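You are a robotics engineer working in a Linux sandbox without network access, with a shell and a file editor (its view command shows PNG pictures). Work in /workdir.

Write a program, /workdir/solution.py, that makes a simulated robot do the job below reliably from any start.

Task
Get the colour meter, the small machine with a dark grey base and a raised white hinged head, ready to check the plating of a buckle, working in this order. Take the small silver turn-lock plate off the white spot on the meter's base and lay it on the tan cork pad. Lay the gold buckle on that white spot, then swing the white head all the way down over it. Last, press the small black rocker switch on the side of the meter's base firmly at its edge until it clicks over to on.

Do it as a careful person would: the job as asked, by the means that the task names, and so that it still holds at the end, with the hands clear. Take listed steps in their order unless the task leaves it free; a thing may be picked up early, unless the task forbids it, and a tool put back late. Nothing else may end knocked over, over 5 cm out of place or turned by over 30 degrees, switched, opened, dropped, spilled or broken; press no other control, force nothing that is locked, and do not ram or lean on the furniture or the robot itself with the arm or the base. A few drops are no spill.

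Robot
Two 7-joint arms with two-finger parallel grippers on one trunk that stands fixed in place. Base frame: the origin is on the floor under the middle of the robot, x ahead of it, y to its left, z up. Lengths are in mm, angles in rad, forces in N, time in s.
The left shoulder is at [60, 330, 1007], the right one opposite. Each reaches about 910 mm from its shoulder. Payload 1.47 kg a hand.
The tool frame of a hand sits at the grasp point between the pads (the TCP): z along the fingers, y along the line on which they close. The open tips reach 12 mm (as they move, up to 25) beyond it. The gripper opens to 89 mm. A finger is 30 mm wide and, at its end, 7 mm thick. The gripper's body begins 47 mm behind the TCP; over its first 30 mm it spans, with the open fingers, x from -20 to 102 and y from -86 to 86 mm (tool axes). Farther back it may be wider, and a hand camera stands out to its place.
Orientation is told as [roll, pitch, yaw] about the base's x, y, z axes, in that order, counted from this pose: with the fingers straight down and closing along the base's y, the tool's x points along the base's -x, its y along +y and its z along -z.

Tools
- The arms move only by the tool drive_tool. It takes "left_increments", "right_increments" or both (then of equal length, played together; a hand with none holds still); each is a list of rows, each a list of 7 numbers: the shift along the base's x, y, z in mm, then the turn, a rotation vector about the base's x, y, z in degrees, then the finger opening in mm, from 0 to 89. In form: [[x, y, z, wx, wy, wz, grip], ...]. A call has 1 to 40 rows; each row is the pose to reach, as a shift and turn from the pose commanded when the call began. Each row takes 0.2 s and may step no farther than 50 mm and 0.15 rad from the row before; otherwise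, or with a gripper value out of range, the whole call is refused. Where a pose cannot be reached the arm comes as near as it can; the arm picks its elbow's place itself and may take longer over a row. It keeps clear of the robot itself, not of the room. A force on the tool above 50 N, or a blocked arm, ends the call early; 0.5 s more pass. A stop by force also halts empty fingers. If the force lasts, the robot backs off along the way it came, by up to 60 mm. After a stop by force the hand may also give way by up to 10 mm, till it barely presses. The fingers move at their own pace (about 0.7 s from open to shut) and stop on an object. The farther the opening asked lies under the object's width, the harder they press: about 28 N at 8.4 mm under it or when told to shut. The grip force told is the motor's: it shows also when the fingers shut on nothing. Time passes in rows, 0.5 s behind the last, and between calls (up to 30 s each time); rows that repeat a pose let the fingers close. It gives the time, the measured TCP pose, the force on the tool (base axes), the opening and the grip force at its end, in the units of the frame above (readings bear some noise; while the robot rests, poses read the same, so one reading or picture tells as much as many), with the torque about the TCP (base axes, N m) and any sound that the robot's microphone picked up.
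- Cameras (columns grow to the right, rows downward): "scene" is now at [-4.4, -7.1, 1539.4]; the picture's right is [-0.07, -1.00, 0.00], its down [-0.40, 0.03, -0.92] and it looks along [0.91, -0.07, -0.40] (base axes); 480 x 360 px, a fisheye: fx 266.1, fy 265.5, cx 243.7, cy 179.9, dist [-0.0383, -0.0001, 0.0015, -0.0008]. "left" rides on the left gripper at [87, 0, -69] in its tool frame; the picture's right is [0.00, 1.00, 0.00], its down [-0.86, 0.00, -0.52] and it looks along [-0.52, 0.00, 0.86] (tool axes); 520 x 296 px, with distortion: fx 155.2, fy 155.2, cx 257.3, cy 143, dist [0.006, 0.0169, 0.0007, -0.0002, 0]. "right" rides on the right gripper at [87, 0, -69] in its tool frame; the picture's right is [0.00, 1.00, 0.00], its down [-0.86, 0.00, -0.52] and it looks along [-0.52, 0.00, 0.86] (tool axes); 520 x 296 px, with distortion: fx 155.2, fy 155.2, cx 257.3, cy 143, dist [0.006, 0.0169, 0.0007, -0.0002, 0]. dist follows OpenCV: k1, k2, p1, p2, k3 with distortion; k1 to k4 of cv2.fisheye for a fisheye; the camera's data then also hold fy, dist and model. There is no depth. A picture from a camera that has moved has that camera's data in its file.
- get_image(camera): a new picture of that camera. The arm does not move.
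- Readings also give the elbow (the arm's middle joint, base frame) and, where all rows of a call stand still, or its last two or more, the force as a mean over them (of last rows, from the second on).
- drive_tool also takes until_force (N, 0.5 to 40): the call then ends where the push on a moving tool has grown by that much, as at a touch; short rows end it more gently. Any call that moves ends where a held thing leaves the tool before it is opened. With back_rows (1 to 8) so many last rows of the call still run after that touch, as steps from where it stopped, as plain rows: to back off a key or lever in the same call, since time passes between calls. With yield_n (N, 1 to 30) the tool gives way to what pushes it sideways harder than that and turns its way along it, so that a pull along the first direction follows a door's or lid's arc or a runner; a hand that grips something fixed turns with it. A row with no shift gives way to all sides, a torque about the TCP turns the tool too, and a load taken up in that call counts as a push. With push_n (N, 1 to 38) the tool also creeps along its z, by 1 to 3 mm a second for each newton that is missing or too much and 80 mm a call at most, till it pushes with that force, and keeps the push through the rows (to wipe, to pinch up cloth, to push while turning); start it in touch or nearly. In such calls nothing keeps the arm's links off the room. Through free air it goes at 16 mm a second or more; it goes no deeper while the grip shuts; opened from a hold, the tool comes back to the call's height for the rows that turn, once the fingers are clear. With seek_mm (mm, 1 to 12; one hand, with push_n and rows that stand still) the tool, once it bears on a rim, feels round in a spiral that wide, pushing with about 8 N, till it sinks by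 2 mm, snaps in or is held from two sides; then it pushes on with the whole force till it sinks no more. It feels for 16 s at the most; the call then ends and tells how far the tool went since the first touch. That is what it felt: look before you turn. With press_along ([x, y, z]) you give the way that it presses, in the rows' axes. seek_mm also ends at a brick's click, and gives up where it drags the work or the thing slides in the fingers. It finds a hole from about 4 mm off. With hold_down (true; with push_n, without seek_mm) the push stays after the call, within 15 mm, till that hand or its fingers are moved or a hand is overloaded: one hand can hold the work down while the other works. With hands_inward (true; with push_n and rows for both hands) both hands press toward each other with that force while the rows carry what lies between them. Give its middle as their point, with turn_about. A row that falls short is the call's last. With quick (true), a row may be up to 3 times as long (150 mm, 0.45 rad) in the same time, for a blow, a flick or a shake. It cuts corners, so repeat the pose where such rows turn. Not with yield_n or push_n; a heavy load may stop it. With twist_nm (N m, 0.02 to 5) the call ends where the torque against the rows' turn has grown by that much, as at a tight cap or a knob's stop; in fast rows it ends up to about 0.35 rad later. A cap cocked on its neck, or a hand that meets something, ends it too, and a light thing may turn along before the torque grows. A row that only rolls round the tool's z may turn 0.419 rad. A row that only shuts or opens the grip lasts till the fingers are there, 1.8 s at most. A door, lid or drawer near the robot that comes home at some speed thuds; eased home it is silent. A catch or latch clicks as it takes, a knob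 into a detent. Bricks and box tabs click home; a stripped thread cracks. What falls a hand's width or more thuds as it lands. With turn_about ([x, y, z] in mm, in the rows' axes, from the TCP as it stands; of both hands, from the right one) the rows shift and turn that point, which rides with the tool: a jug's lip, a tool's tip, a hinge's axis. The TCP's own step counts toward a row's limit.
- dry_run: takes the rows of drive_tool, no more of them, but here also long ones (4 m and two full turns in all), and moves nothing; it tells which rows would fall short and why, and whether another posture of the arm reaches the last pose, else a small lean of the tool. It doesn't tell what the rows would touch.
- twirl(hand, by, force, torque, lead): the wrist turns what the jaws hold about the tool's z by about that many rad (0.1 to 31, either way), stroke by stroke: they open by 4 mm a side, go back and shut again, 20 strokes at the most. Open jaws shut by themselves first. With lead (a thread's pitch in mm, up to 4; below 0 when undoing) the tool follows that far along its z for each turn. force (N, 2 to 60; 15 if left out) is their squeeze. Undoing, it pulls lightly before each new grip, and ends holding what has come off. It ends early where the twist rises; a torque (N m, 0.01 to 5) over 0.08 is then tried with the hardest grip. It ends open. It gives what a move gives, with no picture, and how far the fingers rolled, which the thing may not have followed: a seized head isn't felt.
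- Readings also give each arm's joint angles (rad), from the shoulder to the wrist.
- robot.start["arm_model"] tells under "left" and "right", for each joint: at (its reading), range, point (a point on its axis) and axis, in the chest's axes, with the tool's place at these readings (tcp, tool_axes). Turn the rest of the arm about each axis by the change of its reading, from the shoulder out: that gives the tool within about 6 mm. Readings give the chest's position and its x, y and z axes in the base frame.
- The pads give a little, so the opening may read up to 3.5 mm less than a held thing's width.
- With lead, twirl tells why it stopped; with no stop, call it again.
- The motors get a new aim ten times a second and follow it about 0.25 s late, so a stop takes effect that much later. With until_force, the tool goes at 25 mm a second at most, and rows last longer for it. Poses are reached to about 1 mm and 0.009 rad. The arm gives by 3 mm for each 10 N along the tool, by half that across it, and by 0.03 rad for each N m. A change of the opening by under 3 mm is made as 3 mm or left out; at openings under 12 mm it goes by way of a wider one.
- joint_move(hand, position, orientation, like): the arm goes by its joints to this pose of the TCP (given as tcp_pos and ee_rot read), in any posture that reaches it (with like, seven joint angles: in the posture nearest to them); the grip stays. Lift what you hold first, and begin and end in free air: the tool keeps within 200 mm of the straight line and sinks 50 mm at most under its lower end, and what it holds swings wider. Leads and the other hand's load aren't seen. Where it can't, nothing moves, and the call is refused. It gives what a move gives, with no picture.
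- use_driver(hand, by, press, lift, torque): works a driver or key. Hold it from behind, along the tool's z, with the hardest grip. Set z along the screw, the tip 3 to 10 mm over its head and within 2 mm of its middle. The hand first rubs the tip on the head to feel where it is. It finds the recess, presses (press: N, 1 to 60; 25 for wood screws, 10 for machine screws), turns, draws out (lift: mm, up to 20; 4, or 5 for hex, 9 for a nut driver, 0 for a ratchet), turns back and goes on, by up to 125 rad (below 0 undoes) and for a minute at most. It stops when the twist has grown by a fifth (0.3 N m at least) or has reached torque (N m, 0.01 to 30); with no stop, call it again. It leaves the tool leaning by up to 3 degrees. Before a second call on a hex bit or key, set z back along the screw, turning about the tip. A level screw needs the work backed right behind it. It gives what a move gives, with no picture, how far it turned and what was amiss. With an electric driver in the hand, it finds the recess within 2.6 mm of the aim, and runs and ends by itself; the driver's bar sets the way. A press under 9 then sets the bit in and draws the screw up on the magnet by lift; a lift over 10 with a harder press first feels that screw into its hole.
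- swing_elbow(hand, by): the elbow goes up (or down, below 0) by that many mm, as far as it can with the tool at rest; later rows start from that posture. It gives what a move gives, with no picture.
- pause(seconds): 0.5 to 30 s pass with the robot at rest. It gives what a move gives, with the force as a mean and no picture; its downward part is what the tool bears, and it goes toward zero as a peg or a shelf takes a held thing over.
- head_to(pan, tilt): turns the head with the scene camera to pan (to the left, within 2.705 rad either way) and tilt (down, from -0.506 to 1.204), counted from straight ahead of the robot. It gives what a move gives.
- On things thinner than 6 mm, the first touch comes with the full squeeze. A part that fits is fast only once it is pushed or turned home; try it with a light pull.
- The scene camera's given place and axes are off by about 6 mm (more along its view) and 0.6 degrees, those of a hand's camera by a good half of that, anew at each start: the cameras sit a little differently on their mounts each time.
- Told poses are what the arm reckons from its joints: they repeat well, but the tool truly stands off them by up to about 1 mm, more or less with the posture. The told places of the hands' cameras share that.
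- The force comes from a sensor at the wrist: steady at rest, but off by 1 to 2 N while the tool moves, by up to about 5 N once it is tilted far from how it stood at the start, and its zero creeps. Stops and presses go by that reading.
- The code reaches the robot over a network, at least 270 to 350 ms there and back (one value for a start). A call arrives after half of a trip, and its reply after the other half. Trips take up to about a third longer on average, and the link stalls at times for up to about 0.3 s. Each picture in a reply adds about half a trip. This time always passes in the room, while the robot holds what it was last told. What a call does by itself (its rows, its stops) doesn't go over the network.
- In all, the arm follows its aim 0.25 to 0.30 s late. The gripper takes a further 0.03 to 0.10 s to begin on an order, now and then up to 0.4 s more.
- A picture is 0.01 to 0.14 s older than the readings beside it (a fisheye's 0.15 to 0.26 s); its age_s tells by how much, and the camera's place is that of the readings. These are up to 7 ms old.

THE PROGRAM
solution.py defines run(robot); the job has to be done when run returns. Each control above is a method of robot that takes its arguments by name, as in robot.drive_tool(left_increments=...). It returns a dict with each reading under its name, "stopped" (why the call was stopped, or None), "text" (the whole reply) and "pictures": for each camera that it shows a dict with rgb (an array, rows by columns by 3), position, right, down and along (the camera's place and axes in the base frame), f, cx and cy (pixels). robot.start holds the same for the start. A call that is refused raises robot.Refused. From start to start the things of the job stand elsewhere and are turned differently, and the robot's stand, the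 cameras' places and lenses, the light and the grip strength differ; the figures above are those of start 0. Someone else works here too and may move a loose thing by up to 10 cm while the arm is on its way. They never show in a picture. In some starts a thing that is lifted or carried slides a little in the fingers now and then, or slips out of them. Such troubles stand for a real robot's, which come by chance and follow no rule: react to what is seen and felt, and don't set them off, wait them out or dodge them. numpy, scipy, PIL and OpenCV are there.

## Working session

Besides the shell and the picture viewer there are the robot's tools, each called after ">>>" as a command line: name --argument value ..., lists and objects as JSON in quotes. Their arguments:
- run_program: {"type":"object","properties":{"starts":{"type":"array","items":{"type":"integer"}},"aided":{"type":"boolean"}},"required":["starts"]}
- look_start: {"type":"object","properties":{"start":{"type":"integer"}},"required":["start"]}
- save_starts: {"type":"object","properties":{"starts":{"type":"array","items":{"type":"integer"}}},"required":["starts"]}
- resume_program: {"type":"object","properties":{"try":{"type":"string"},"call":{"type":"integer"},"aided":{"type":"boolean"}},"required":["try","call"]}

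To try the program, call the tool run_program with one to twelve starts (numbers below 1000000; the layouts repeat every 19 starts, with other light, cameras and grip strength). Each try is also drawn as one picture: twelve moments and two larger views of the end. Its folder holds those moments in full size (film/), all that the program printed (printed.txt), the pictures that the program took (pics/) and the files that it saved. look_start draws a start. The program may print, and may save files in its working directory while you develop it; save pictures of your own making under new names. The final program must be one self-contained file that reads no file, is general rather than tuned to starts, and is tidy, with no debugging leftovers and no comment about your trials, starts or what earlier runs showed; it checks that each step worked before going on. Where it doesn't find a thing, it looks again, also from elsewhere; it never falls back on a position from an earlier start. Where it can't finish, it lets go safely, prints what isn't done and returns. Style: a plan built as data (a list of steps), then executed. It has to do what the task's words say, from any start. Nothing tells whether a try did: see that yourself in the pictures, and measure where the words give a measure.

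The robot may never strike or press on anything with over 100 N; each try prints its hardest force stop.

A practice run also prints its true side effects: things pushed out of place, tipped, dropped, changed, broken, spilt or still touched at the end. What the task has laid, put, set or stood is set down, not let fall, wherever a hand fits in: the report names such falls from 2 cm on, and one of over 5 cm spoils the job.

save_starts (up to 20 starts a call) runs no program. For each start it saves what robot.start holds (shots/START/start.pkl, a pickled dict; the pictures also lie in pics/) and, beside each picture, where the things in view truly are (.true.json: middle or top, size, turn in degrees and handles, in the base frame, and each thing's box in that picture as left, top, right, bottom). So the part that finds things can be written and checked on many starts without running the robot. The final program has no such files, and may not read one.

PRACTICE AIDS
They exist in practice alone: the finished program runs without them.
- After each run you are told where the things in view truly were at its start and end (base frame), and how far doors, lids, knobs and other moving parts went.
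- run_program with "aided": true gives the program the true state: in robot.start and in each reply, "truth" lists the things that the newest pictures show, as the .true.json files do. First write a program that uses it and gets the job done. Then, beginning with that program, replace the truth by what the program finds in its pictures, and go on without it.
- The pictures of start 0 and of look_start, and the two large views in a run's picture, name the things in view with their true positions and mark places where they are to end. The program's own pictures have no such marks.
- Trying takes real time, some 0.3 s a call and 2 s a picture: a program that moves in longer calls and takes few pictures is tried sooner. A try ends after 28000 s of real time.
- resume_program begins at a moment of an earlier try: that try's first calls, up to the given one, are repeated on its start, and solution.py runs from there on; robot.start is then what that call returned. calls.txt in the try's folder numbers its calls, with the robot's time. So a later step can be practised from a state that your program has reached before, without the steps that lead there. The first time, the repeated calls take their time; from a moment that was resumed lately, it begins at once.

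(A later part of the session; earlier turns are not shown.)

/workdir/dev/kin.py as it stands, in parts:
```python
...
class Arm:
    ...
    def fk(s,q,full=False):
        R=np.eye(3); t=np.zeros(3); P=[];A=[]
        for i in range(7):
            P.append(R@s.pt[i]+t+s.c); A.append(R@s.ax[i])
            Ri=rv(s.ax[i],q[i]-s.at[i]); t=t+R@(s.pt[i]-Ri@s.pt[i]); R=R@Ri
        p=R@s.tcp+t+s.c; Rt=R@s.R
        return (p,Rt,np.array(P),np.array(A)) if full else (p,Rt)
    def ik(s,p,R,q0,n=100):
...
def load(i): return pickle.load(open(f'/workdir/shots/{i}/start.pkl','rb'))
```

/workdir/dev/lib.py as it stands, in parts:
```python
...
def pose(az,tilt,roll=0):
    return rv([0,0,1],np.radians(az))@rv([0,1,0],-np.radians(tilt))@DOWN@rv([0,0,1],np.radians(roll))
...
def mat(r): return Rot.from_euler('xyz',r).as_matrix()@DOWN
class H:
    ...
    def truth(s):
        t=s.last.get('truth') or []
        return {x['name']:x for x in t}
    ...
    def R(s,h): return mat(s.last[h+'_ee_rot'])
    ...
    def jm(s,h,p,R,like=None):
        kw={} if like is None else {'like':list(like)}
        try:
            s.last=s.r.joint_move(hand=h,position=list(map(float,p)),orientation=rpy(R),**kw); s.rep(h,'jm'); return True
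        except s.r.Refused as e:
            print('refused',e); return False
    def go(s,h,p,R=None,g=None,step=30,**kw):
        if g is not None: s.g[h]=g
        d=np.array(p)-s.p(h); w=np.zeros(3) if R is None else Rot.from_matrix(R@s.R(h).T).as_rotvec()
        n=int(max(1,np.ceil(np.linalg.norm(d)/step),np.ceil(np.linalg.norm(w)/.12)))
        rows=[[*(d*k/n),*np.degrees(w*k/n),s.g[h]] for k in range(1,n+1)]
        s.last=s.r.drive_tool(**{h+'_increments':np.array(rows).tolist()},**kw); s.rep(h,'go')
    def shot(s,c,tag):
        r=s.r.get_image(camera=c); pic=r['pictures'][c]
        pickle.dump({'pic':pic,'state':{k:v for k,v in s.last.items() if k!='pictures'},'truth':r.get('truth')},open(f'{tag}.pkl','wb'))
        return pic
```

>>> run_program --starts '[1]' --aided true

```text
start 1: the program ran to its end; ended at 133 s after 91 calls; force stops 0; side effects: none; picture: runs/004_start1/film.png
truly, at the start (base frame, mm): turn-lock plate middle [585.0, -50.0, 1033.0], turned -90.0 degrees; cork pad middle [520.0, -382.0, 1004.0], turned 103.0 degrees; buckle middle [683.0, 333.0, 1002.0], turned 75.0 degrees; colour meter stage top [585.0, -50.0, 1025.0], turned -180.0 degrees; colour meter head middle [651.0, -50.0, 1148.0], turned to 64.5 degrees (shut 0.0, open 65.0)
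truly, at the end (base frame, mm): turn-lock plate middle [585.0, -50.0, 1033.0], turned -90.0 degrees; cork pad middle [520.0, -382.0, 1004.0], turned 103.0 degrees; buckle middle [683.0, 333.0, 1002.0], turned 75.0 degrees; colour meter stage top [585.0, -50.0, 1025.0], turned -180.0 degrees; colour meter head middle [651.0, -50.0, 1148.0], turned to 64.5 degrees (shut 0.0, open 65.0); colour meter middle [625.0, -50.0, 1037.0], turned -90.0 degrees; counting scale tare key middle [553.0, 438.0, 1050.0], slid to -0.0 (shut 0.0, open 2.0); sample key middle [553.0, 466.0, 1050.0], slid to -0.0 (shut 0.0, open 2.0); counting scale middle [680.0, 570.0, 1040.0], turned -90.0 degrees; zip stop box middle [735.0, 550.0, 1126.0], turned -93.0 degrees; counting scale pan middle [708.0, 570.0, 1099.0], slid to 0.5 (shut -2.0, open 12.0); eyelet box middle [735.0, 550.0, 1170.0], turned -87.0 degrees
truly, parts that move: colour meter head turns from 0 (shut) to 65 (open) degrees: 64.5 at the start, 64.5 to 64.5 on the way, 64.5 at the end; counting scale tare key slides from 0 (shut) to 2 (open) mm: -0 at the start, -0 to -0 on the way, -0 at the end; sample key slides from 0 (shut) to 2 (open) mm: -0 at the start, -0 to -0 on the way, -0 at the end; counting scale pan slides from -2 (shut) to 12 (open) mm: 0.5 at the start, 0.5 to 0.5 on the way, 0.5 at the end
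55.2 0.1 q [0.335, -0.117, 0.014, 2.168, -0.469, 0.625, -2.302] stop None 
go left t 124.0 [579.4, 179.9, 1026.5] [-0.007, -0.577, 0.173] F [-0.2, 0.0, 0.4] w 55.2 0.7 q [0.332, -0.11, 0.016, 2.187, -0.485, 0.602, -2.285] stop stopped in row 8 (left hand): the force on the tool changed by as much as was asked; the commanded pose now lies on the row's line, as far along as the tool got 
TOUCH 33 55 left t 125.3 [579.4, 179.8, 1026.5] [-0.007, -0.577, 0.173] F [-0.1, 0.1, -0.2] w 55.2 0.4 q [0.332, -0.11, 0.016, 2.187, -0.485, 0.602, -2.285] stop None 
[0.03, -0.04, 0.01]
go left t 126.4 [579.3, 180.2, 1040.9] [-0.005, -0.576, 0.173] F [-0.4, 0.0, -0.8] w 55.2 0.0 q [0.337, -0.124, 0.016, 2.161, -0.461, 0.642, -2.313] stop None 
go left t 127.5 [580.9, 179.6, 1042.9] [0.003, -0.578, 0.175] F [-0.2, -0.3, -1.1] w 0.0 21.1 q [0.337, -0.117, 0.021, 2.145, -0.471, 0.66, -2.299] stop None 
go left t 128.6 [579.4, 180.3, 1035.1] [-0.004, -0.574, 0.173] F [-0.1, -0.4, -0.2] w 0.0 21.5 q [0.335, -0.117, 0.016, 2.168, -0.469, 0.63, -2.3] stop None 
go left t 130.8 [579.3, 179.8, 1028.3] [-0.005, -0.574, 0.173] F [-0.2, -0.2, 0.7] w 0.0 20.7 q [0.333, -0.11, 0.017, 2.18, -0.478, 0.613, -2.29] stop stopped in row 7 (left hand): the force on the tool changed by as much as was asked; the commanded pose now lies on the row's line, as far along as the tool got 
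TOUCH 33 0 left t 132.1 [579.4, 179.7, 1028.3] [-0.005, -0.574, 0.173] F [-0.1, -0.2, 0.3] w 0.0 21.4 q [0.333, -0.11, 0.017, 2.18, -0.478, 0.613, -2.29] stop None 
[0.04, 0.01, 0.02]
go left t 133.2 [579.3, 180.3, 1042.9] [-0.005, -0.574, 0.173] F [0.0, -0.4, -0.4] w 0.0 21.0 q [0.337, -0.124, 0.016, 2.155, -0.456, 0.649, -2.316] stop None 
time: 133.2
left_tcp_pos: [579.3, 180.3, 1042.9]
left_ee_rot: [-0.005, -0.574, 0.173]
left_ft_force: [0.0, -0.4, -0.4]
left_moment: [0.05, -0.03, 0.03]
left_width: 0.0
left_gripper_force: 21.0
left_joint angles: [0.337, -0.124, 0.016, 2.155, -0.456, 0.649, -2.316]
left_elbow: [75.1, 324.0, 1303.8]
right_tcp_pos: [291.9, -135.8, 1345.3]
right_ee_rot: [-0.028, 0.248, -0.257]
right_ft_force: [-0.3, -0.4, 0.2]
right_moment: [0.05, -0.05, -0.03]
right_width: 88.0
right_gripper_force: 0.0
right_joint angles: [0.426, 0.272, 0.171, 0.379, 0.265, 2.665, -2.068]
right_elbow: [173.0, -269.2, 1275.0]
left joints allow a turn about the tool's z of: [0.698, -5.411]
chest position: [0.1, -0.1, 1007.1]
chest axes: [[1.0, 0.0, 0.0], [0.0, 1.0, 0.0], [0.0, 0.0, 1.0]]
head pan, tilt: [0.202, 0.7]
```

```bash
cd /workdir; head -14 runs/004_start1/printed.txt | cut -c1-330; grep -B1 TOUCH runs/004_start1/printed.txt | cut -c1-110; python3 -c "
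import cv2,numpy as np,pickle
f=lambda n:pickle.load(open(f'runs/004_start1/{n}.pkl','rb'))['pic']['rgb'][...,::-1]
cv2.imwrite('pics/z.png',np.hstack([f('g1'),f('g2'),f('g5')]))
"
```

```text
go left t 4.2 [330.0, 330.4, 1300.0] [-0.002, 0.003, 0.434] F [-0.5, 0.9, -0.4] w 88.8 0.1 q [0.312, -0.374, -0.183, 1.374, -0.075, 2.135, -2.606] stop None 
solution.py:42: UserWarning: Gimbal lock detected. Setting third angle to zero since it is not possible to uniquely determine all angles.
  h.jm('right',[420,0,1480],pose(90,90),like=[0.3,0.0,0,1.5,1.2,1.5,0.0])
refused it found no way there; nothing moved
solution.py:43: UserWarning: Gimbal lock detected. Setting third angle to zero since it is not possible to uniquely determine all angles.
  h.jm('right',[400,70,1540],pose(90,90),like=[0.3,0.0,0,1.5,1.2,1.5,0.0])
refused it found no way there; nothing moved
go right t 7.6 [291.0, -133.7, 1347.9] [0.002, 0.0, -0.001] F [0.1, 0.0, 0.1] w 0.0 20.7 q [0.585, -0.072, 0.101, 0.885, 0.012, 2.328, -2.445] stop None 
go right t 8.7 [291.0, -133.7, 1347.9] [0.002, 0.0, -0.001] F [0.2, 0.0, 0.1] w 0.0 20.4 q [0.585, -0.072, 0.101, 0.885, 0.012, 2.328, -2.445] stop None 
go right t 11.8 [291.4, -133.8, 1345.0] [-0.028, 0.248, -0.256] F [0.6, 0.2, 0.0] w 0.0 21.3 q [0.443, 0.295, 0.159, 0.339, 0.278, 2.681, -2.053] stop None 
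go right t 13.8 [291.0, -133.9, 1345.4] [-0.028, 0.248, -0.256] F [-0.1, -0.4, 0.1] w 50.0 0.1 q [0.438, 0.265, 0.157, 0.389, 0.272, 2.66, -2.065] stop None 
go right t 14.9 [291.0, -133.9, 1345.4] [-0.028, 0.248, -0.256] F [0.1, -0.3, 0.0] w 50.0 0.0 q [0.438, 0.265, 0.157, 0.389, 0.272, 2.66, -2.065] stop None 
go right t 16.9 [291.0, -133.9, 1345.4] [-0.028, 0.248, -0.256] F [0.0, -0.3, 0.1] w 88.0 0.1 q [0.438, 0.265, 0.157, 0.389, 0.272, 2.66, -2.065] stop None 
go right t 18.0 [291.0, -133.9, 1345.4] [-0.028, 0.248, -0.256] F [-0.1, -0.2, 0.1] w 88.0 0.1 q [0.438, 0.265, 0.157, 0.389, 0.272, 2.66, -2.065] stop None 
go left t 31.4 [580.3, 180.5, 1011.9] [0.0, -0.001, 0.171] F [0.1, -0.2, 0.1] w 88.8 0.2 q [0.347, 0.218, -0.0
TOUCH 0 88 left t 32.7 [580.3, 180.5, 1012.0] [0.0, -0.003, 0.169] F [0.2, -0.1, -0.3] w 88.8 0.2 q [0.347, 0.
--
go left t 39.4 [580.2, 179.9, 1018.5] [0.0, -0.002, 0.171] F [0.2, 0.0, 0.0] w 70.0 0.3 q [0.34, 0.218, -0.068
TOUCH 0 70 left t 40.8 [580.2, 179.9, 1018.5] [0.0, -0.002, 0.171] F [0.0, 0.1, -0.4] w 70.0 0.4 q [0.34, 0.21
--
go left t 48.1 [579.8, 180.1, 1021.8] [0.0, 0.0, 0.169] F [-0.6, -0.2, 0.3] w 54.8 0.2 q [0.335, 0.216, -0.063
TOUCH 0 55 left t 49.5 [579.9, 180.1, 1021.8] [0.0, -0.002, 0.169] F [-0.4, -0.1, -0.3] w 54.8 0.4 q [0.335, 0
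--
go left t 56.4 [580.8, 179.9, 1023.3] [0.0, 0.0, 0.171] F [0.1, -0.3, 0.5] w 44.8 0.4 q [0.33, 0.22, -0.056, 1
TOUCH 0 45 left t 57.8 [580.8, 180.0, 1023.3] [0.0, -0.002, 0.169] F [0.0, -0.3, -0.1] w 44.8 0.0 q [0.33, 0.2
--
go left t 64.4 [580.5, 180.1, 1024.4] [0.0, 0.0, 0.169] F [-0.4, 0.0, 0.2] w 36.8 0.0 q [0.325, 0.22, -0.051, 
TOUCH 0 37 left t 65.7 [579.5, 179.7, 1024.0] [0.0, 0.0, 0.169] F [0.1, 0.0, -0.7] w 36.8 0.0 q [0.326, 0.215,
--
go left t 72.1 [580.3, 179.7, 1024.9] [0.002, 0.002, 0.171] F [-0.4, -0.1, 0.4] w 20.0 0.0 q [0.319, 0.222, -0
TOUCH 0 20 left t 73.5 [580.4, 179.7, 1024.9] [0.002, 0.002, 0.171] F [-0.2, -0.2, -0.3] w 20.0 0.0 q [0.321, 
--
go left t 79.6 [579.9, 179.8, 1024.2] [0.002, -0.005, 0.171] F [-0.2, 0.2, 0.4] w 0.0 21.6 q [0.318, 0.213, -0
TOUCH 0 0 left t 80.9 [580.0, 179.7, 1024.2] [0.002, -0.007, 0.171] F [-0.2, 0.0, 0.0] w 0.0 21.5 q [0.318, 0.
--
go left t 87.2 [580.4, 180.3, 1024.9] [0.0, -0.264, 0.174] F [0.0, -0.4, 0.4] w 55.2 0.0 q [0.349, 0.038, -0.0
TOUCH 15 55 left t 88.5 [580.4, 180.3, 1024.9] [0.0, -0.264, 0.174] F [-0.1, -0.4, 0.1] w 55.2 0.0 q [0.351, 0
--
go left t 94.6 [579.8, 180.4, 1027.3] [0.0, -0.264, 0.174] F [0.0, 0.0, 0.7] w 37.2 0.1 q [0.347, 0.033, -0.02
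TOUCH 15 37 left t 95.9 [579.7, 180.4, 1027.3] [0.0, -0.264, 0.174] F [-0.5, -0.1, 0.7] w 37.2 0.1 q [0.347, 0
--
go left t 101.9 [580.1, 180.2, 1026.1] [0.0, -0.433, 0.176] F [0.0, 0.0, 0.8] w 55.2 0.5 q [0.351, -0.051, -0.
TOUCH 25 55 left t 103.2 [580.1, 180.3, 1026.2] [-0.002, -0.433, 0.176] F [0.0, -0.1, -0.1] w 55.2 0.3 q [0.35
--
go left t 109.3 [579.8, 179.8, 1028.2] [0.0, -0.442, 0.176] F [-0.2, -0.2, 0.8] w 37.2 0.2 q [0.351, -0.056, -
TOUCH 25 37 left t 110.7 [579.8, 179.8, 1028.2] [0.0, -0.442, 0.176] F [-0.4, -0.3, 0.2] w 37.2 0.2 q [0.351, 
--
go left t 116.7 [579.7, 180.3, 1028.2] [-0.002, -0.433, 0.176] F [-0.2, -0.1, 0.7] w 0.0 19.6 q [0.349, -0.054
TOUCH 25 0 left t 118.0 [579.7, 180.3, 1028.2] [-0.002, -0.433, 0.176] F [0.1, -0.2, 0.3] w 0.0 19.5 q [0.349,
--
go left t 124.0 [579.4, 179.9, 1026.5] [-0.007, -0.577, 0.173] F [-0.2, 0.0, 0.4] w 55.2 0.7 q [0.332, -0.11, 
TOUCH 33 55 left t 125.3 [579.4, 179.8, 1026.5] [-0.007, -0.577, 0.173] F [-0.1, 0.1, -0.2] w 55.2 0.4 q [0.33
--
go left t 130.8 [579.3, 179.8, 1028.3] [-0.005, -0.574, 0.173] F [-0.2, -0.2, 0.7] w 0.0 20.7 q [0.333, -0.11,
TOUCH 33 0 left t 132.1 [579.4, 179.7, 1028.3] [-0.005, -0.574, 0.173] F [-0.1, -0.2, 0.3] w 0.0 21.4 q [0.333
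```

View /workdir/pics/z.png

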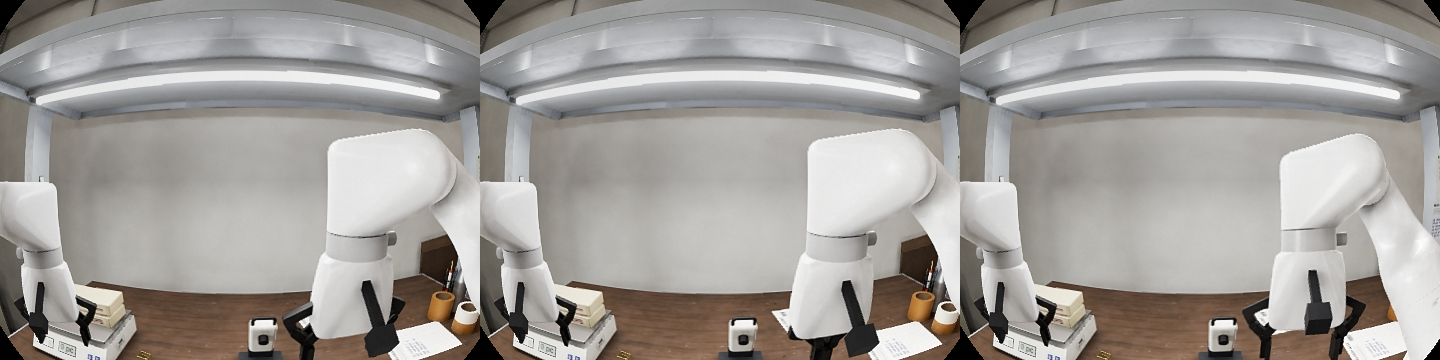

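```bash
cd /workdir; cat > dev/cam.py <<'EOF'
import numpy as np, cv2, pickle, json
def axes(p): return np.array([p['right'],p['down'],p['along']],float)
def project(p,X):
    X=np.asarray(X,float); c=(X-np.array(p['position']))@axes(p).T
    x,y,z=c[...,0],c[...,1],c[...,2]; k=p['dist']
    if p['model']=='fisheye':
        r=np.hypot(x,y)+1e-9; t=np.arctan2(r,z); t2=t*t
        s=t*(1+t2*(k[0]+t2*(k[1]+t2*(k[2]+t2*k[3]))))/r; u,v=x*s,y*s
    else:
        z=np.maximum(z,1e-3); x=x/z;y=y/z; r2=x*x+y*y; s=1+r2*(k[0]+r2*(k[1]+r2*k[4]))
        u=x*s+2*k[2]*x*y+k[3]*(r2+2*x*x); v=y*s+k[2]*(r2+2*y*y)+2*k[3]*x*y
    return np.stack([p['f']*u+p['cx'],p['fy']*v+p['cy']],-1)
def plane(p,o,a,b,ra,rb,res):
    A,B=np.meshgrid(np.arange(ra[0],ra[1],res*np.sign(ra[1]-ra[0])),np.arange(rb[0],rb[1],res*np.sign(rb[1]-rb[0])))
    X=np.array(o)+A[...,None]*np.array(a)+B[...,None]*np.array(b)
    uv=project(p,X).astype(np.float32)
    return cv2.remap(np.ascontiguousarray(p['rgb'][...,::-1]),uv[...,0],uv[...,1],cv2.INTER_CUBIC)
def grid(im,ra,rb,res,st=20):
    im=im.copy()
    for v in range(-1000,1001,st):
        i=int(round((v-ra[0])/res*np.sign(ra[1]-ra[0])))
        if 0<=i<im.shape[1]:
            im[::3,i]=(0,255,0) if v else (0,0,255); cv2.putText(im,str(v),(i+1,10),0,.33,(255,0,255),1)
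        i=int(round((v-rb[0])/res*np.sign(rb[1]-rb[0])))
        if 0<=i<im.shape[0]:
            im[i,::3]=(0,255,0) if v else (0,0,255); cv2.putText(im,str(v),(0,i-1),0,.33,(255,0,255),1)
    return im
def L(f): return pickle.load(open(f,'rb'))
EOF
cd dev; python3 -c "
from cam import *
p=L('../runs/003_start1/b4.pkl')['pic']
o=[]
for y in [-35,0]:
    ra,rb=(-80,170),(240,-40)
    o.append(grid(plane(p,[585,-50+y,1025],[1,0,0],[0,0,1],ra,rb,.4),ra,rb,.4))
p=L('../runs/003_start1/b3.pkl')['pic']
ra,rb=(15,75),(15,-35)
a=grid(plane(p,[585,-50-77,1025],[1,0,0],[0,0,1],ra,rb,.125),ra,rb,.125,10)
p=L('../runs/003_start1/a2.pkl')['pic']
ra,rb=(90,-90),(170,-80)
b=grid(plane(p,[585,-50,1025],[0,1,0],[1,0,0],ra,rb,.375),ra,rb,.375)
im=np.zeros((1110,1730,3),np.uint8)
im[:700,:1250]=np.hstack(o); im[700:1100,:480]=a; im[:b.shape[0],1250:1250+b.shape[1]]=b
p=L('../runs/003_start1/a3.pkl')['pic']
ra,rb=(40,-40),(40,-40)
c=grid(plane(p,[683,333,1003],[0,1,0],[1,0,0],ra,rb,.2),ra,rb,.2)
im[700:1100,500:900]=c
cv2.imwrite('../pics/z.png',im)
"
cd ..; cat > dev/ex3.py <<'EOF'
def run(robot):
    h=H(robot); T=h.truth()
    h.last=robot.head_to(pan=0,tilt=0.3)
    h.go('left',[330,330,1300],pose(25,0))
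    h.go('right',[420,-20,1300],pose(0,0))
    h.shot('scene','g0')
    h.go('right',[420,-20,1300],pose(-90,0))
    h.shot('scene','g1'); h.shot('right','g1r')
    h.go('right',h.p('right'),g=0); h.go('right',h.p('right'),g=0)
    h.shot('scene','g2'); h.shot('right','g2r')
    h.go('right',[420,-20,1300],pose(-170,0))
    h.shot('scene','g3')
    h.go('right',h.p('right'),g=50); h.go('right',h.p('right'),g=50)
    h.shot('scene','g4'); h.shot('right','g4r')
    h.go('right',h.p('right'),g=88); h.go('right',h.p('right'),g=88)
    h.shot('scene','g5')
EOF
cat dev/lib.py dev/ex3.py > solution.py
```

```text
(no output)
```

View /workdir/pics/z.png

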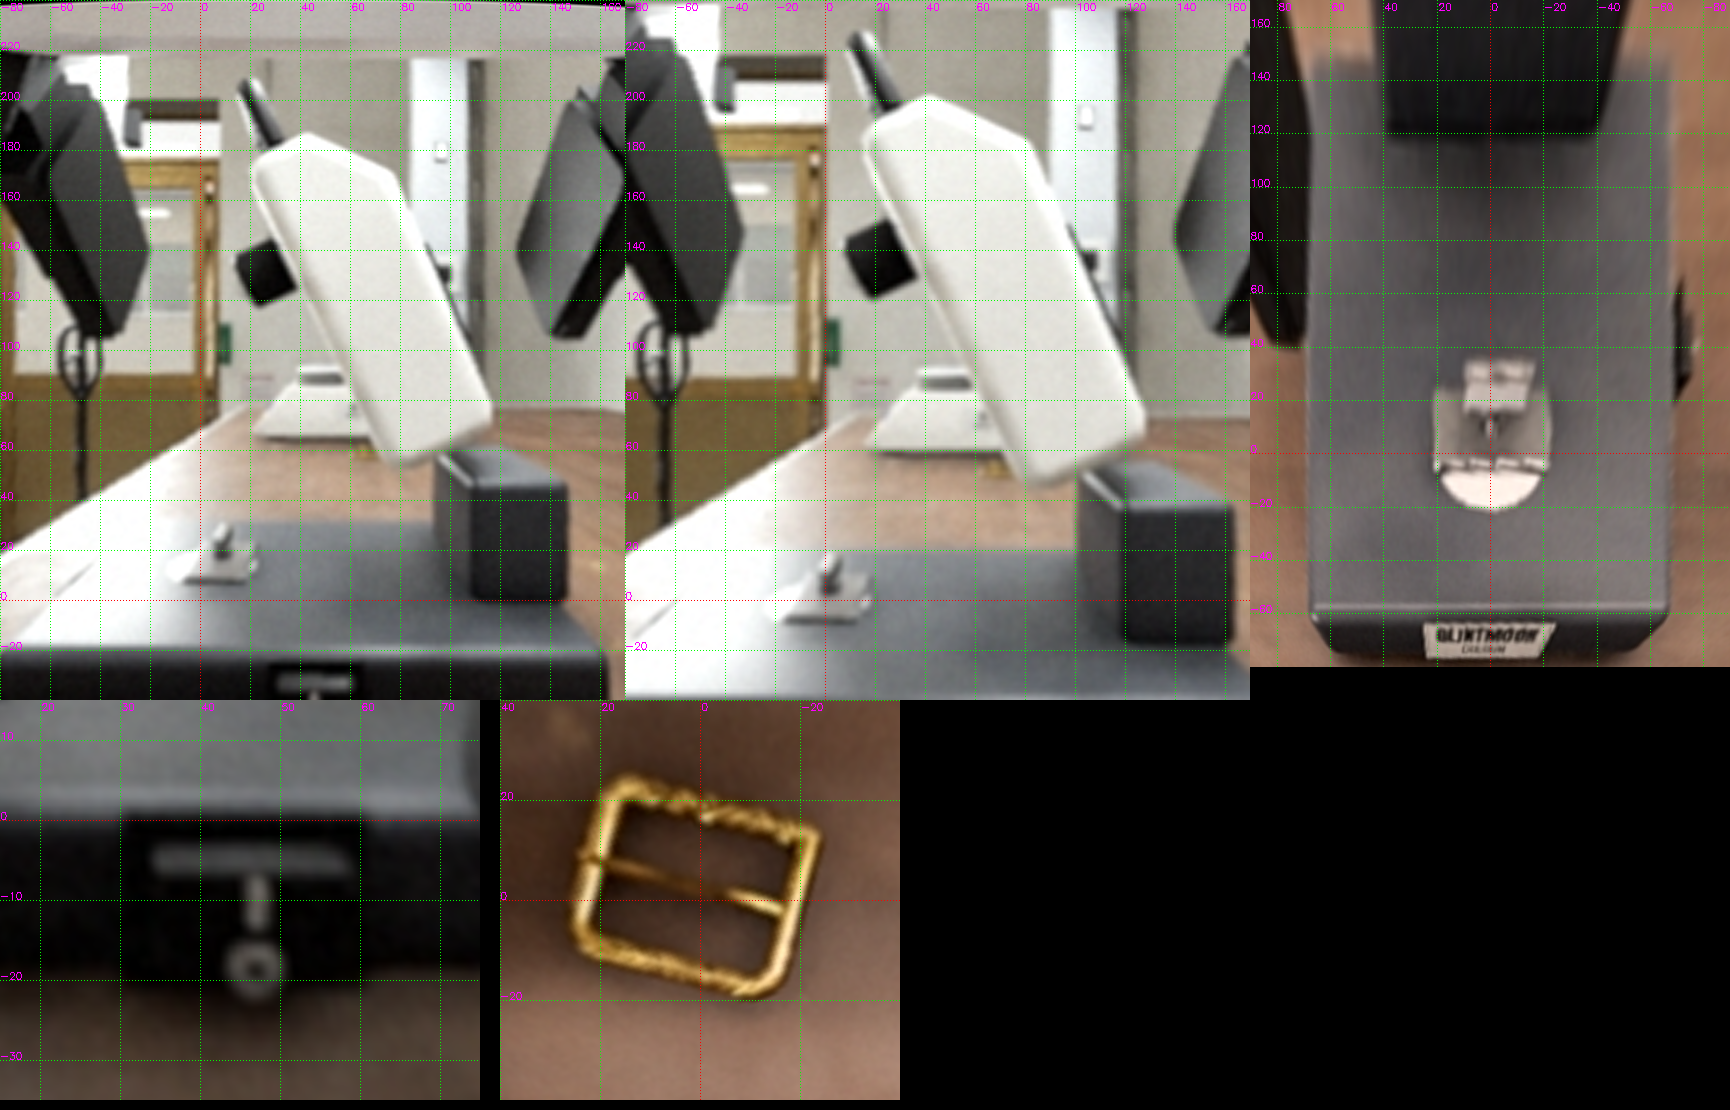

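>>> run_program --starts '[0]' --aided true

```text
start 0: the program ran to its end; ended at 21 s after 20 calls; force stops 0; side effects: none; picture: runs/005_start0/film.png
truly, at the start (base frame, mm): turn-lock plate middle [735.0, 50.0, 1033.0], turned -90.0 degrees; cork pad middle [872.0, -211.0, 1004.0], turned 59.0 degrees; buckle middle [657.0, 418.0, 1002.0], turned -70.0 degrees; colour meter stage top [735.0, 50.0, 1025.0], turned 180.0 degrees; colour meter head middle [801.0, 50.0, 1148.0], turned to 64.5 degrees (shut 0.0, open 65.0)
truly, at the end (base frame, mm): turn-lock plate middle [735.0, 50.0, 1033.0], turned -90.0 degrees; cork pad middle [872.0, -211.0, 1004.0], turned 59.0 degrees; buckle middle [657.0, 418.0, 1002.0], turned -70.0 degrees; colour meter stage top [735.0, 50.0, 1025.0], turned 180.0 degrees; colour meter head middle [801.0, 50.0, 1148.0], turned to 64.5 degrees (shut 0.0, open 65.0)
truly, parts that move: colour meter head turns from 0 (shut) to 65 (open) degrees: 64.5 at the start, 64.5 to 64.5 on the way, 64.5 at the end
go left t 3.7 [329.8, 330.3, 1299.9] [-0.002, 0.003, 0.436] F [-0.2, 0.2, -0.2] w 88.7 0.0 q [0.319, -0.374, -0.187, 1.374, -0.077, 2.136, -2.602] stop None 
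go right t 5.4 [360.2, -66.3, 1322.7] [0.0, -0.002, -0.003] F [-0.3, 0.0, -0.1] w 88.7 0.0 q [0.775, 0.33, -0.127, 0.428, 0.058, 2.384, -2.44] stop None 
go right t 7.9 [368.9, -59.4, 1317.6] [0.005, -0.005, -0.281] F [-0.3, 0.2, -0.2] w 88.7 0.1 q [0.775, 0.358, -0.138, 0.41, 0.068, 2.368, -2.166] stop None 
go right t 10.6 [369.3, -59.0, 1316.6] [0.004, -0.003, -0.281] F [-0.1, 0.2, 0.0] w 0.0 23.1 q [0.775, 0.358, -0.138, 0.412, 0.068, 2.37, -2.168] stop None 
go right t 11.6 [369.3, -59.0, 1316.6] [0.004, -0.003, -0.281] F [-0.1, 0.3, 0.0] w 0.0 22.7 q [0.775, 0.358, -0.138, 0.412, 0.068, 2.37, -2.168] stop None 
go right t 14.3 [374.7, -55.0, 1313.0] [0.005, -0.005, -0.626] F [-0.3, -0.2, 0.2] w 0.0 22.7 q [0.778, 0.391, -0.168, 0.375, 0.089, 2.372, -1.827] stop None 
go right t 16.2 [374.8, -55.0, 1313.1] [0.005, -0.005, -0.635] F [-0.3, -0.2, 0.0] w 50.0 0.0 q [0.78, 0.389, -0.169, 0.375, 0.089, 2.372, -1.82] stop None 
go right t 17.3 [374.8, -55.0, 1313.0] [0.005, -0.005, -0.635] F [-0.1, -0.1, -0.1] w 50.0 0.0 q [0.78, 0.389, -0.169, 0.375, 0.089, 2.372, -1.82] stop None 
go right t 19.7 [374.8, -55.0, 1313.0] [0.005, -0.005, -0.635] F [-0.3, -0.2, -0.1] w 88.0 0.1 q [0.78, 0.389, -0.169, 0.375, 0.089, 2.372, -1.82] stop None 
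go right t 20.8 [374.8, -55.0, 1313.0] [0.005, -0.005, -0.635] F [-0.4, -0.3, -0.2] w 88.0 0.0 q [0.78, 0.389, -0.169, 0.375, 0.089, 2.372, -1.82] stop None
```

```bash
cd /workdir; sed -i 's/\[420,-20,1300\]/[370,-30,1230]/g; s/tilt=0.3/tilt=0.45/' dev/ex3.py; cat dev/lib.py dev/ex3.py > solution.py
```

```text
(no output)
```

>>> run_program --starts '[0]' --aided true

```text
start 0: the program ran to its end; ended at 25 s after 20 calls; force stops 0; side effects: none; picture: runs/006_start0/film.png
truly, at the start (base frame, mm): turn-lock plate middle [735.0, 50.0, 1033.0], turned -90.0 degrees; cork pad middle [872.0, -211.0, 1004.0], turned 59.0 degrees; buckle middle [657.0, 418.0, 1002.0], turned -70.0 degrees; colour meter stage top [735.0, 50.0, 1025.0], turned 180.0 degrees; colour meter head middle [801.0, 50.0, 1148.0], turned to 64.5 degrees (shut 0.0, open 65.0)
truly, at the end (base frame, mm): turn-lock plate middle [735.0, 50.0, 1033.0], turned -90.0 degrees; cork pad middle [872.0, -211.0, 1004.0], turned 59.0 degrees; buckle middle [657.0, 418.0, 1002.0], turned -70.0 degrees; colour meter stage top [735.0, 50.0, 1025.0], turned 180.0 degrees; colour meter head middle [801.0, 50.0, 1148.0], turned to 64.5 degrees (shut 0.0, open 65.0)
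truly, parts that move: colour meter head turns from 0 (shut) to 65 (open) degrees: 64.5 at the start, 64.5 to 64.5 on the way, 64.5 at the end; colour meter switch turns from -7 (shut) to 7 (open) degrees: -7 at the start, -7 to -7 on the way, -7 at the end
go left t 3.7 [329.8, 329.8, 1299.6] [-0.002, 0.005, 0.431] F [0.0, 0.1, 0.0] w 88.7 0.0 q [0.319, -0.374, -0.188, 1.374, -0.075, 2.136, -2.606] stop None 
go right t 5.9 [370.1, -29.3, 1229.7] [0.0, 0.0, -0.003] F [0.0, 0.0, 0.0] w 88.7 0.0 q [0.848, -0.002, -0.077, 1.269, -0.002, 1.874, -2.368] stop None 
go right t 10.1 [369.9, -30.6, 1230.5] [0.002, -0.002, -1.569] F [-0.1, 0.0, -0.3] w 88.7 0.1 q [0.813, -0.003, -0.044, 1.269, -0.002, 1.876, -0.803] stop None 
go right t 12.8 [370.0, -30.5, 1230.3] [0.002, -0.002, -1.567] F [0.0, 0.0, -0.2] w 0.0 22.7 q [0.813, -0.003, -0.044, 1.269, -0.002, 1.876, -0.806] stop None 
go right t 13.9 [370.0, -30.5, 1230.3] [0.002, -0.002, -1.567] F [0.0, 0.0, -0.2] w 0.0 22.9 q [0.813, -0.003, -0.044, 1.269, -0.002, 1.876, -0.806] stop None 
go right t 18.2 [370.2, -29.7, 1229.8] [0.0, -0.002, -2.97] F [-0.4, -0.2, -0.4] w 0.0 22.3 q [0.785, 0.0, -0.017, 1.267, 0.0, 1.876, 0.599] stop None 
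go right t 20.1 [370.1, -29.7, 1229.9] [0.0, -0.002, -2.967] F [-0.3, -0.4, -0.4] w 50.0 0.1 q [0.785, 0.0, -0.017, 1.265, 0.0, 1.876, 0.595] stop None 
go right t 21.2 [370.2, -29.7, 1229.9] [0.0, -0.002, -2.967] F [-0.5, -0.4, -0.4] w 50.0 0.1 q [0.785, 0.0, -0.017, 1.265, 0.0, 1.876, 0.595] stop None 
go right t 23.6 [370.2, -29.7, 1229.9] [0.0, -0.002, -2.967] F [-0.3, -0.2, -0.4] w 88.0 0.1 q [0.785, 0.0, -0.017, 1.265, 0.0, 1.876, 0.595] stop None 
go right t 24.7 [370.2, -29.7, 1229.9] [0.0, -0.002, -2.967] F [-0.4, -0.2, -0.4] w 88.0 0.0 q [0.785, 0.0, -0.017, 1.265, 0.0, 1.876, 0.595] stop None
```

```bash
cd /workdir/dev; python3 -c "
from cam import *
from lib import mat
o=[]
for n,a in [('g1',0),('g3',1),('g5',1)]:
    d=L(f'../runs/006_start0/{n}.pkl'); p=d['pic']; s=d['state']; R=mat(s['right_ee_rot'])
    ra,rb=(-130,130),(-330,50)
    o.append(grid(plane(p,s['right_tcp_pos'],R[:,a],R[:,2],ra,rb,.45),ra,rb,.45))
cv2.imwrite('../pics/z.png',np.hstack(o))
"
```

```text
(no output)
```

View /workdir/pics/z.png

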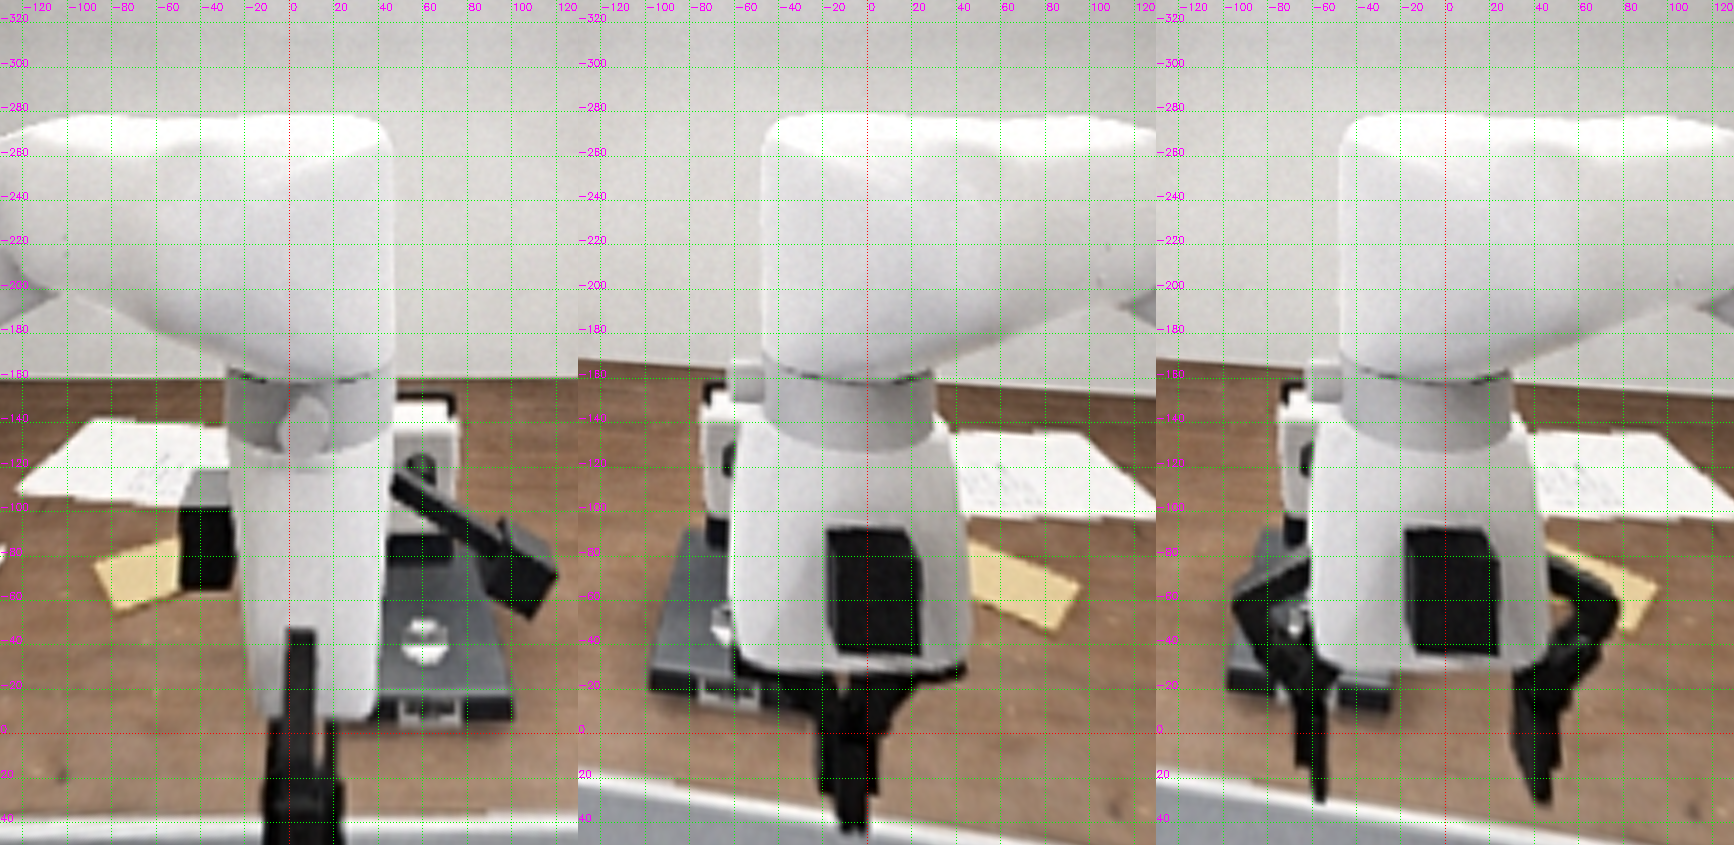

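```bash
cd /workdir/dev; python3 -c "
from kin import *
np.set_printoptions(precision=2,suppress=True)
d=load(0); a=Arm(d,'left')
for p,az,t in [((260,500,1200),50,15),((280,500,1180),45,10),((300,480,1180),45,20)]:
  for q0 in [(-0.7,-0.3,0,1.4,0,1.7,-2.9),(-1.2,0.3,0.6,1.4,-0.3,1.7,-2.7),(0.6,-0.7,-1,1.6,-0.5,1.9,-2.5)]:
    q,e,er=a.ik(np.array(p),pose(az,t,0),q0); print(p,q,e,er,a.fk(q,True)[2][3])
"
cd ..; cat > dev/ex4.py <<'EOF'
def snd(h): 
    for l in h.last['text'].split('\n'):
        if not any(l.startswith(k) for k in ('left_','right_','time','chest','head pan','left j','right j')): print('   >>',l)
def run(robot):
    h=H(robot); T=h.truth()
    S=np.array(T['colour meter stage']['top']); B=np.array(T['buckle']['centre']); P=np.array(T['cork pad']['centre']); by=T['buckle']['yaw']
    h.last=robot.head_to(pan=0,tilt=0.6)
    like=[-0.9,0.1,0.4,1.4,0,1.6,-2.8]
    h.jm('left',[280,500,1180],pose(60,10),like)
    h.jm('right',[280,-500,1180],pose(-60,10),like)
    h.shot('scene','s0')
    r=robot.dry_run(right_increments=[[300,300,0,0,0,30,88],[700,300,0,0,0,30,88]]); print(r)
    h.go('right',[450,-250,1150],pose(-10,37))
    h.go('right',S+[-60,0,70],pose(8,37),g=60); h.shot('right','p0')
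    h.go('right',S+[-40,0,50]); h.go('right',S+[-1,0,36]); h.shot('right','p1'); h.shot('scene','s1')
    h.go('right',S+[-1,0,18],step=2,until_force=3)
    h.go('right',h.p('right')+[0,0,1],g=0); h.go('right',h.p('right'),g=0); h.shot('right','p2')
    h.go('right',h.p('right')+[-10,0,12]); h.shot('right','p3'); print(h.r.get_image(camera='right')['truth'][0])
    z=h.p('right')[2]
    h.go('right',[S[0]-40,S[1]-130,z]); h.go('right',[P[0],P[1],z],pose(0,37)); h.shot('right','p4')
    h.go('right',[P[0],P[1],1025],step=2,until_force=3)
    h.go('right',h.p('right')+[0,0,1],g=60); h.go('right',h.p('right')+[-10,0,60]); h.shot('right','p5')
    h.go('right',[450,-330,1150],pose(-20,30))
    az=(by+20)%90-20; w=37 if round((az-by)/90)%2==0 else 45
    print('az',az,w)
    h.go('left',[450,330,1150],pose(20,30),g=w+16)
    h.go('left',B+[0,0,100],pose(az,35)); h.shot('left','b0')
    h.go('left',B+[0,0,32]); h.go('left',B+[0,0,15],step=2,until_force=3); h.shot('left','b1')
    h.go('left',h.p('left')+[0,0,.5],g=0); h.go('left',h.p('left'),g=0); h.shot('left','b2')
    h.go('left',h.p('left')+[0,0,38]); h.shot('left','b3')
    z=h.p('left')[2]
    h.go('left',[S[0]-40,S[1]+130,z],pose(0,35)); h.go('left',[S[0]-40,S[1],z]); h.shot('left','b4');  h.go('left',[S[0],S[1],z]); h.shot('scene','s2')
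    h.go('left',S+[0,0,15],step=2,until_force=3)
    h.go('left',h.p('left')+[0,0,.5],g=w+16); h.go('left',h.p('left')+[-15,0,15]); h.go('left',S+[-90,0,90]); h.shot('left','b5')
    # head
    piv=S+[105,0,55]
    bar=lambda a: piv+180*np.array([-np.cos(np.radians(a-4.5)),0,np.sin(np.radians(a-4.5))])
    R=pose(0,55,90); 
    h.go('left',S+[-120,0,200],pose(0,55),g=35)
    h.go('left',bar(64.5)-70*R[:,2],R); h.shot('left','h0')
    h.go('left',bar(64.5)-12*R[:,2],R,until_force=5); h.shot('left','h1'); h.shot('scene','s3')
    h.go('left',h.p('left'),g=14)
    for a in [58,50,40,30,20,10,5,2,0,-2]:
        h.go('left',bar(a)-12*R[:,2],R,step=4,until_force=15); snd(h)
        print([ (t['name'],t['now']) for t in h.last.get('truth',[]) if 'now' in t])
        if a in (30,0): h.shot('left','h%d'%a)
    h.go('left',h.p('left'),g=35); h.go('left',h.p('left')-60*R[:,2]); h.shot('left','h3'); h.shot('scene','s4')
    h.go('left',[450,330,1200],pose(20,30))
    R=pose(45,45,-90)
    tips=np.array([[x,y,24.2] for x in(-15,15) for y in (-7,7)])@R.T; c=tips[np.argmax(tips[:,1])]; print(c, R)
    W=S+[45,-78,-6]
    h.go('right',W-c+[-30,-60,80],R,g=0); h.shot('right','w0')
    h.go('right',W-c+[0,-12,0]); h.shot('right','w1')
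    for f in [3,8,14,3]:
        h.go('right',W-c+[0,10,0],step=2,until_force=f); snd(h)
        print([ (t['name'],t['now']) for t in h.r.get_image(camera='right').get('truth',[]) if 'now' in t])
        h.go('right',W-c+[0,-12,0])
    h.shot('right','w2')
    h.go('right',W-c+[-30,-60,80]); h.shot('right','w3')
EOF
cat dev/lib.py dev/ex4.py > solution.py
```

```text
(260, 500, 1200) [-0.69 -0.82  0.02  2.09 -0.04  1.61 -2.95] 0.004114647664589207 6.168051316333941e-06 [ -77.67  216.1  1244.93]
(260, 500, 1200) [-0.82 -0.82  0.07  2.1   0.02  1.61 -3.02] 2.1613255084039928e-05 9.437082259454941e-05 [ -60.43  196.48 1244.08]
(260, 500, 1200) [ 0.35 -0.97 -0.36  2.05 -0.53  1.83 -2.35] 0.002012149368624174 6.613214337390883e-06 [-134.81  419.7  1213.32]
(280, 500, 1180) [-0.66 -0.73  0.01  2.08 -0.01  1.62 -3.01] 0.0009512194234746123 2.166248427314128e-06 [ -63.3   233.2  1259.89]
(280, 500, 1180) [-0.69 -0.73  0.03  2.08 -0.    1.62 -3.02] 2.0141405242711853e-05 8.872777426885146e-05 [ -59.79  228.67 1259.81]
(280, 500, 1180) [ 0.41 -0.92 -0.45  2.04 -0.51  1.81 -2.41] 0.0006037822286415057 2.831668088594784e-06 [-118.12  433.22 1221.88]
(300, 480, 1180) [-0.64 -0.87  0.08  2.22 -0.01  1.45 -2.93] 9.852527143593793e-05 2.625637872675764e-07 [ -89.68  214.1  1236.58]
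(300, 480, 1180) [-0.79 -0.88  0.15  2.21  0.08  1.45 -3.02] 1.949734367562859e-05 8.484269302391064e-05 [ -70.35  188.16 1233.78]
(300, 480, 1180) [ 0.39 -0.98 -0.35  2.17 -0.57  1.68 -2.32] 0.005782235232313356 2.6299936867208033e-05 [-132.92  428.89 1210.88]
```

>>> run_program --starts '[7]' --aided true

```text
start 7: the program crashed; ended at 94 s after 63 calls; force stops 0; side effects: none; picture: runs/007_start7/film.png
truly, at the start (base frame, mm): turn-lock plate middle [735.0, 100.0, 1033.0], turned -90.0 degrees; cork pad middle [699.0, -157.0, 1004.0], turned -138.0 degrees; buckle middle [695.0, 449.0, 1002.0], turned 53.0 degrees; colour meter stage top [735.0, 100.0, 1025.0], turned -180.0 degrees; colour meter head middle [801.0, 100.0, 1148.0], turned to 64.5 degrees (shut 0.0, open 65.0)
truly, at the end (base frame, mm): turn-lock plate middle [701.0, -158.0, 1016.0], turned -94.0 degrees; cork pad middle [699.0, -157.0, 1004.0], turned -138.0 degrees; buckle middle [735.0, 100.0, 1027.0], turned 0.0 degrees; colour meter stage top [735.0, 100.0, 1025.0], turned 180.0 degrees; colour meter head middle [801.0, 100.0, 1148.0], turned to 64.2 degrees (shut 0.0, open 65.0); colour meter switch middle [780.0, 24.0, 1012.0], turned to -7.0 degrees (shut -7.0, open 7.0); colour meter middle [775.0, 100.0, 1037.0], turned -90.0 degrees; order sheet middle [800.0, -480.0, 1000.0], its own corners [[680.0, -617.0, 1000.0], [889.0, -639.0, 1000.0], [920.0, -343.0, 1000.0], [711.0, -321.0, 1000.0]], 100% lying open
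truly, parts that move: colour meter head turns from 0 (shut) to 65 (open) degrees: 64.5 at the start, 64.2 to 64.5 on the way, 64.2 at the end; colour meter switch turns from -7 (shut) to 7 (open) degrees: -7 at the start, -7 to -7 on the way, -7 at the end; counting scale pan slides from -2 (shut) to 12 (open) mm: 0.5 at the start, 0.5 to 0.5 on the way, 0.5 at the end; counting scale tare key slides from 0 (shut) to 2 (open) mm: -0 at the start, -0 to -0 on the way, -0 at the end; sample key slides from 0 (shut) to 2 (open) mm: -0 at the start, -0 to -0 on the way, -0 at the end
rm can: row 1 (row 1: joint 7 at its end (1 is at the shoulder); short by 3.0 mm and 0.035 rad)
[('colour meter head', 64.2), ('colour meter switch', -7.0)]
go left t 88.4 [664.1, 100.9, 1255.8] [0.892, -0.468, -1.219] F [-0.5, 1.1, 0.5] w 13.9 0.0 q [2.395, -0.723, -1.286, 1.546, -1.545, 1.262, -3.061] stop None 
   >> left hand out of reach, approached as far as the arm can: row 1 (row 1: joint 7 at its end (1 is at the shoulder); short by 3.0 mm and 0.035 rad)
[('colour meter head', 64.2), ('colour meter switch', -7.0)]
go left t 89.7 [664.4, 102.7, 1253.7] [0.896, -0.459, -1.22] F [-0.8, 0.9, 0.6] w 13.9 0.0 q [2.412, -0.771, -1.253, 1.553, -1.6, 1.309, -3.065] stop None 
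   >> left hand out of reach, approached as far as the arm can: row 2 (row 2: joint 7 at its end (1 is at the shoulder); short by 6.0 mm and 0.052 rad)
[('colour meter head', 64.2), ('colour meter switch', -7.0)]
go left t 91.4 [665.1, 103.4, 1251.2] [0.909, -0.454, -1.225] F [-0.6, 1.1, 0.6] w 13.9 0.0 q [2.386, -0.728, -1.285, 1.567, -1.567, 1.262, -3.058] stop None 
   >> left hand out of reach, approached as far as the arm can: row 2 (row 2: joint 7 at its end (1 is at the shoulder); short by 6.0 mm and 0.035 rad)
[('colour meter head', 64.2), ('colour meter switch', -7.0)]
go left t 93.0 [665.2, 104.1, 1247.8] [0.91, -0.453, -1.23] F [-0.7, 1.1, 0.8] w 13.9 0.0 q [2.365, -0.71, -1.297, 1.58, -1.546, 1.23, -3.058] stop None 
   >> left hand out of reach, approached as far as the arm can: row 2 (row 2: joint 7 at its end (1 is at the shoulder); short by 4.0 mm and 0.017 rad)
[('colour meter head', 64.2), ('colour meter switch', -7.0)]
Traceback (most recent call last):
  File "solution.py", line 79, in run
    h.go('left',bar(a)-12*R[:,2],R,step=4,until_force=15); snd(h)
    ~~~~^^^^^^^^^^^^^^^^^^^^^^^^^^^^^^^^^^^^^^^^^^^^^^^^^
  File "solution.py", line 31, in go
    s.last=s.r.drive_tool(**{h+'_increments':np.array(rows).tolist()},**kw); s.rep(h,'go')
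           ~~~~~~~~~~~~~~^^^^^^^^^^^^^^^^^^^^^^^^^^^^^^^^^^^^^^^^^^^^^^^^^^
Refused: the rows must be a list of 1 to 40 entries
```

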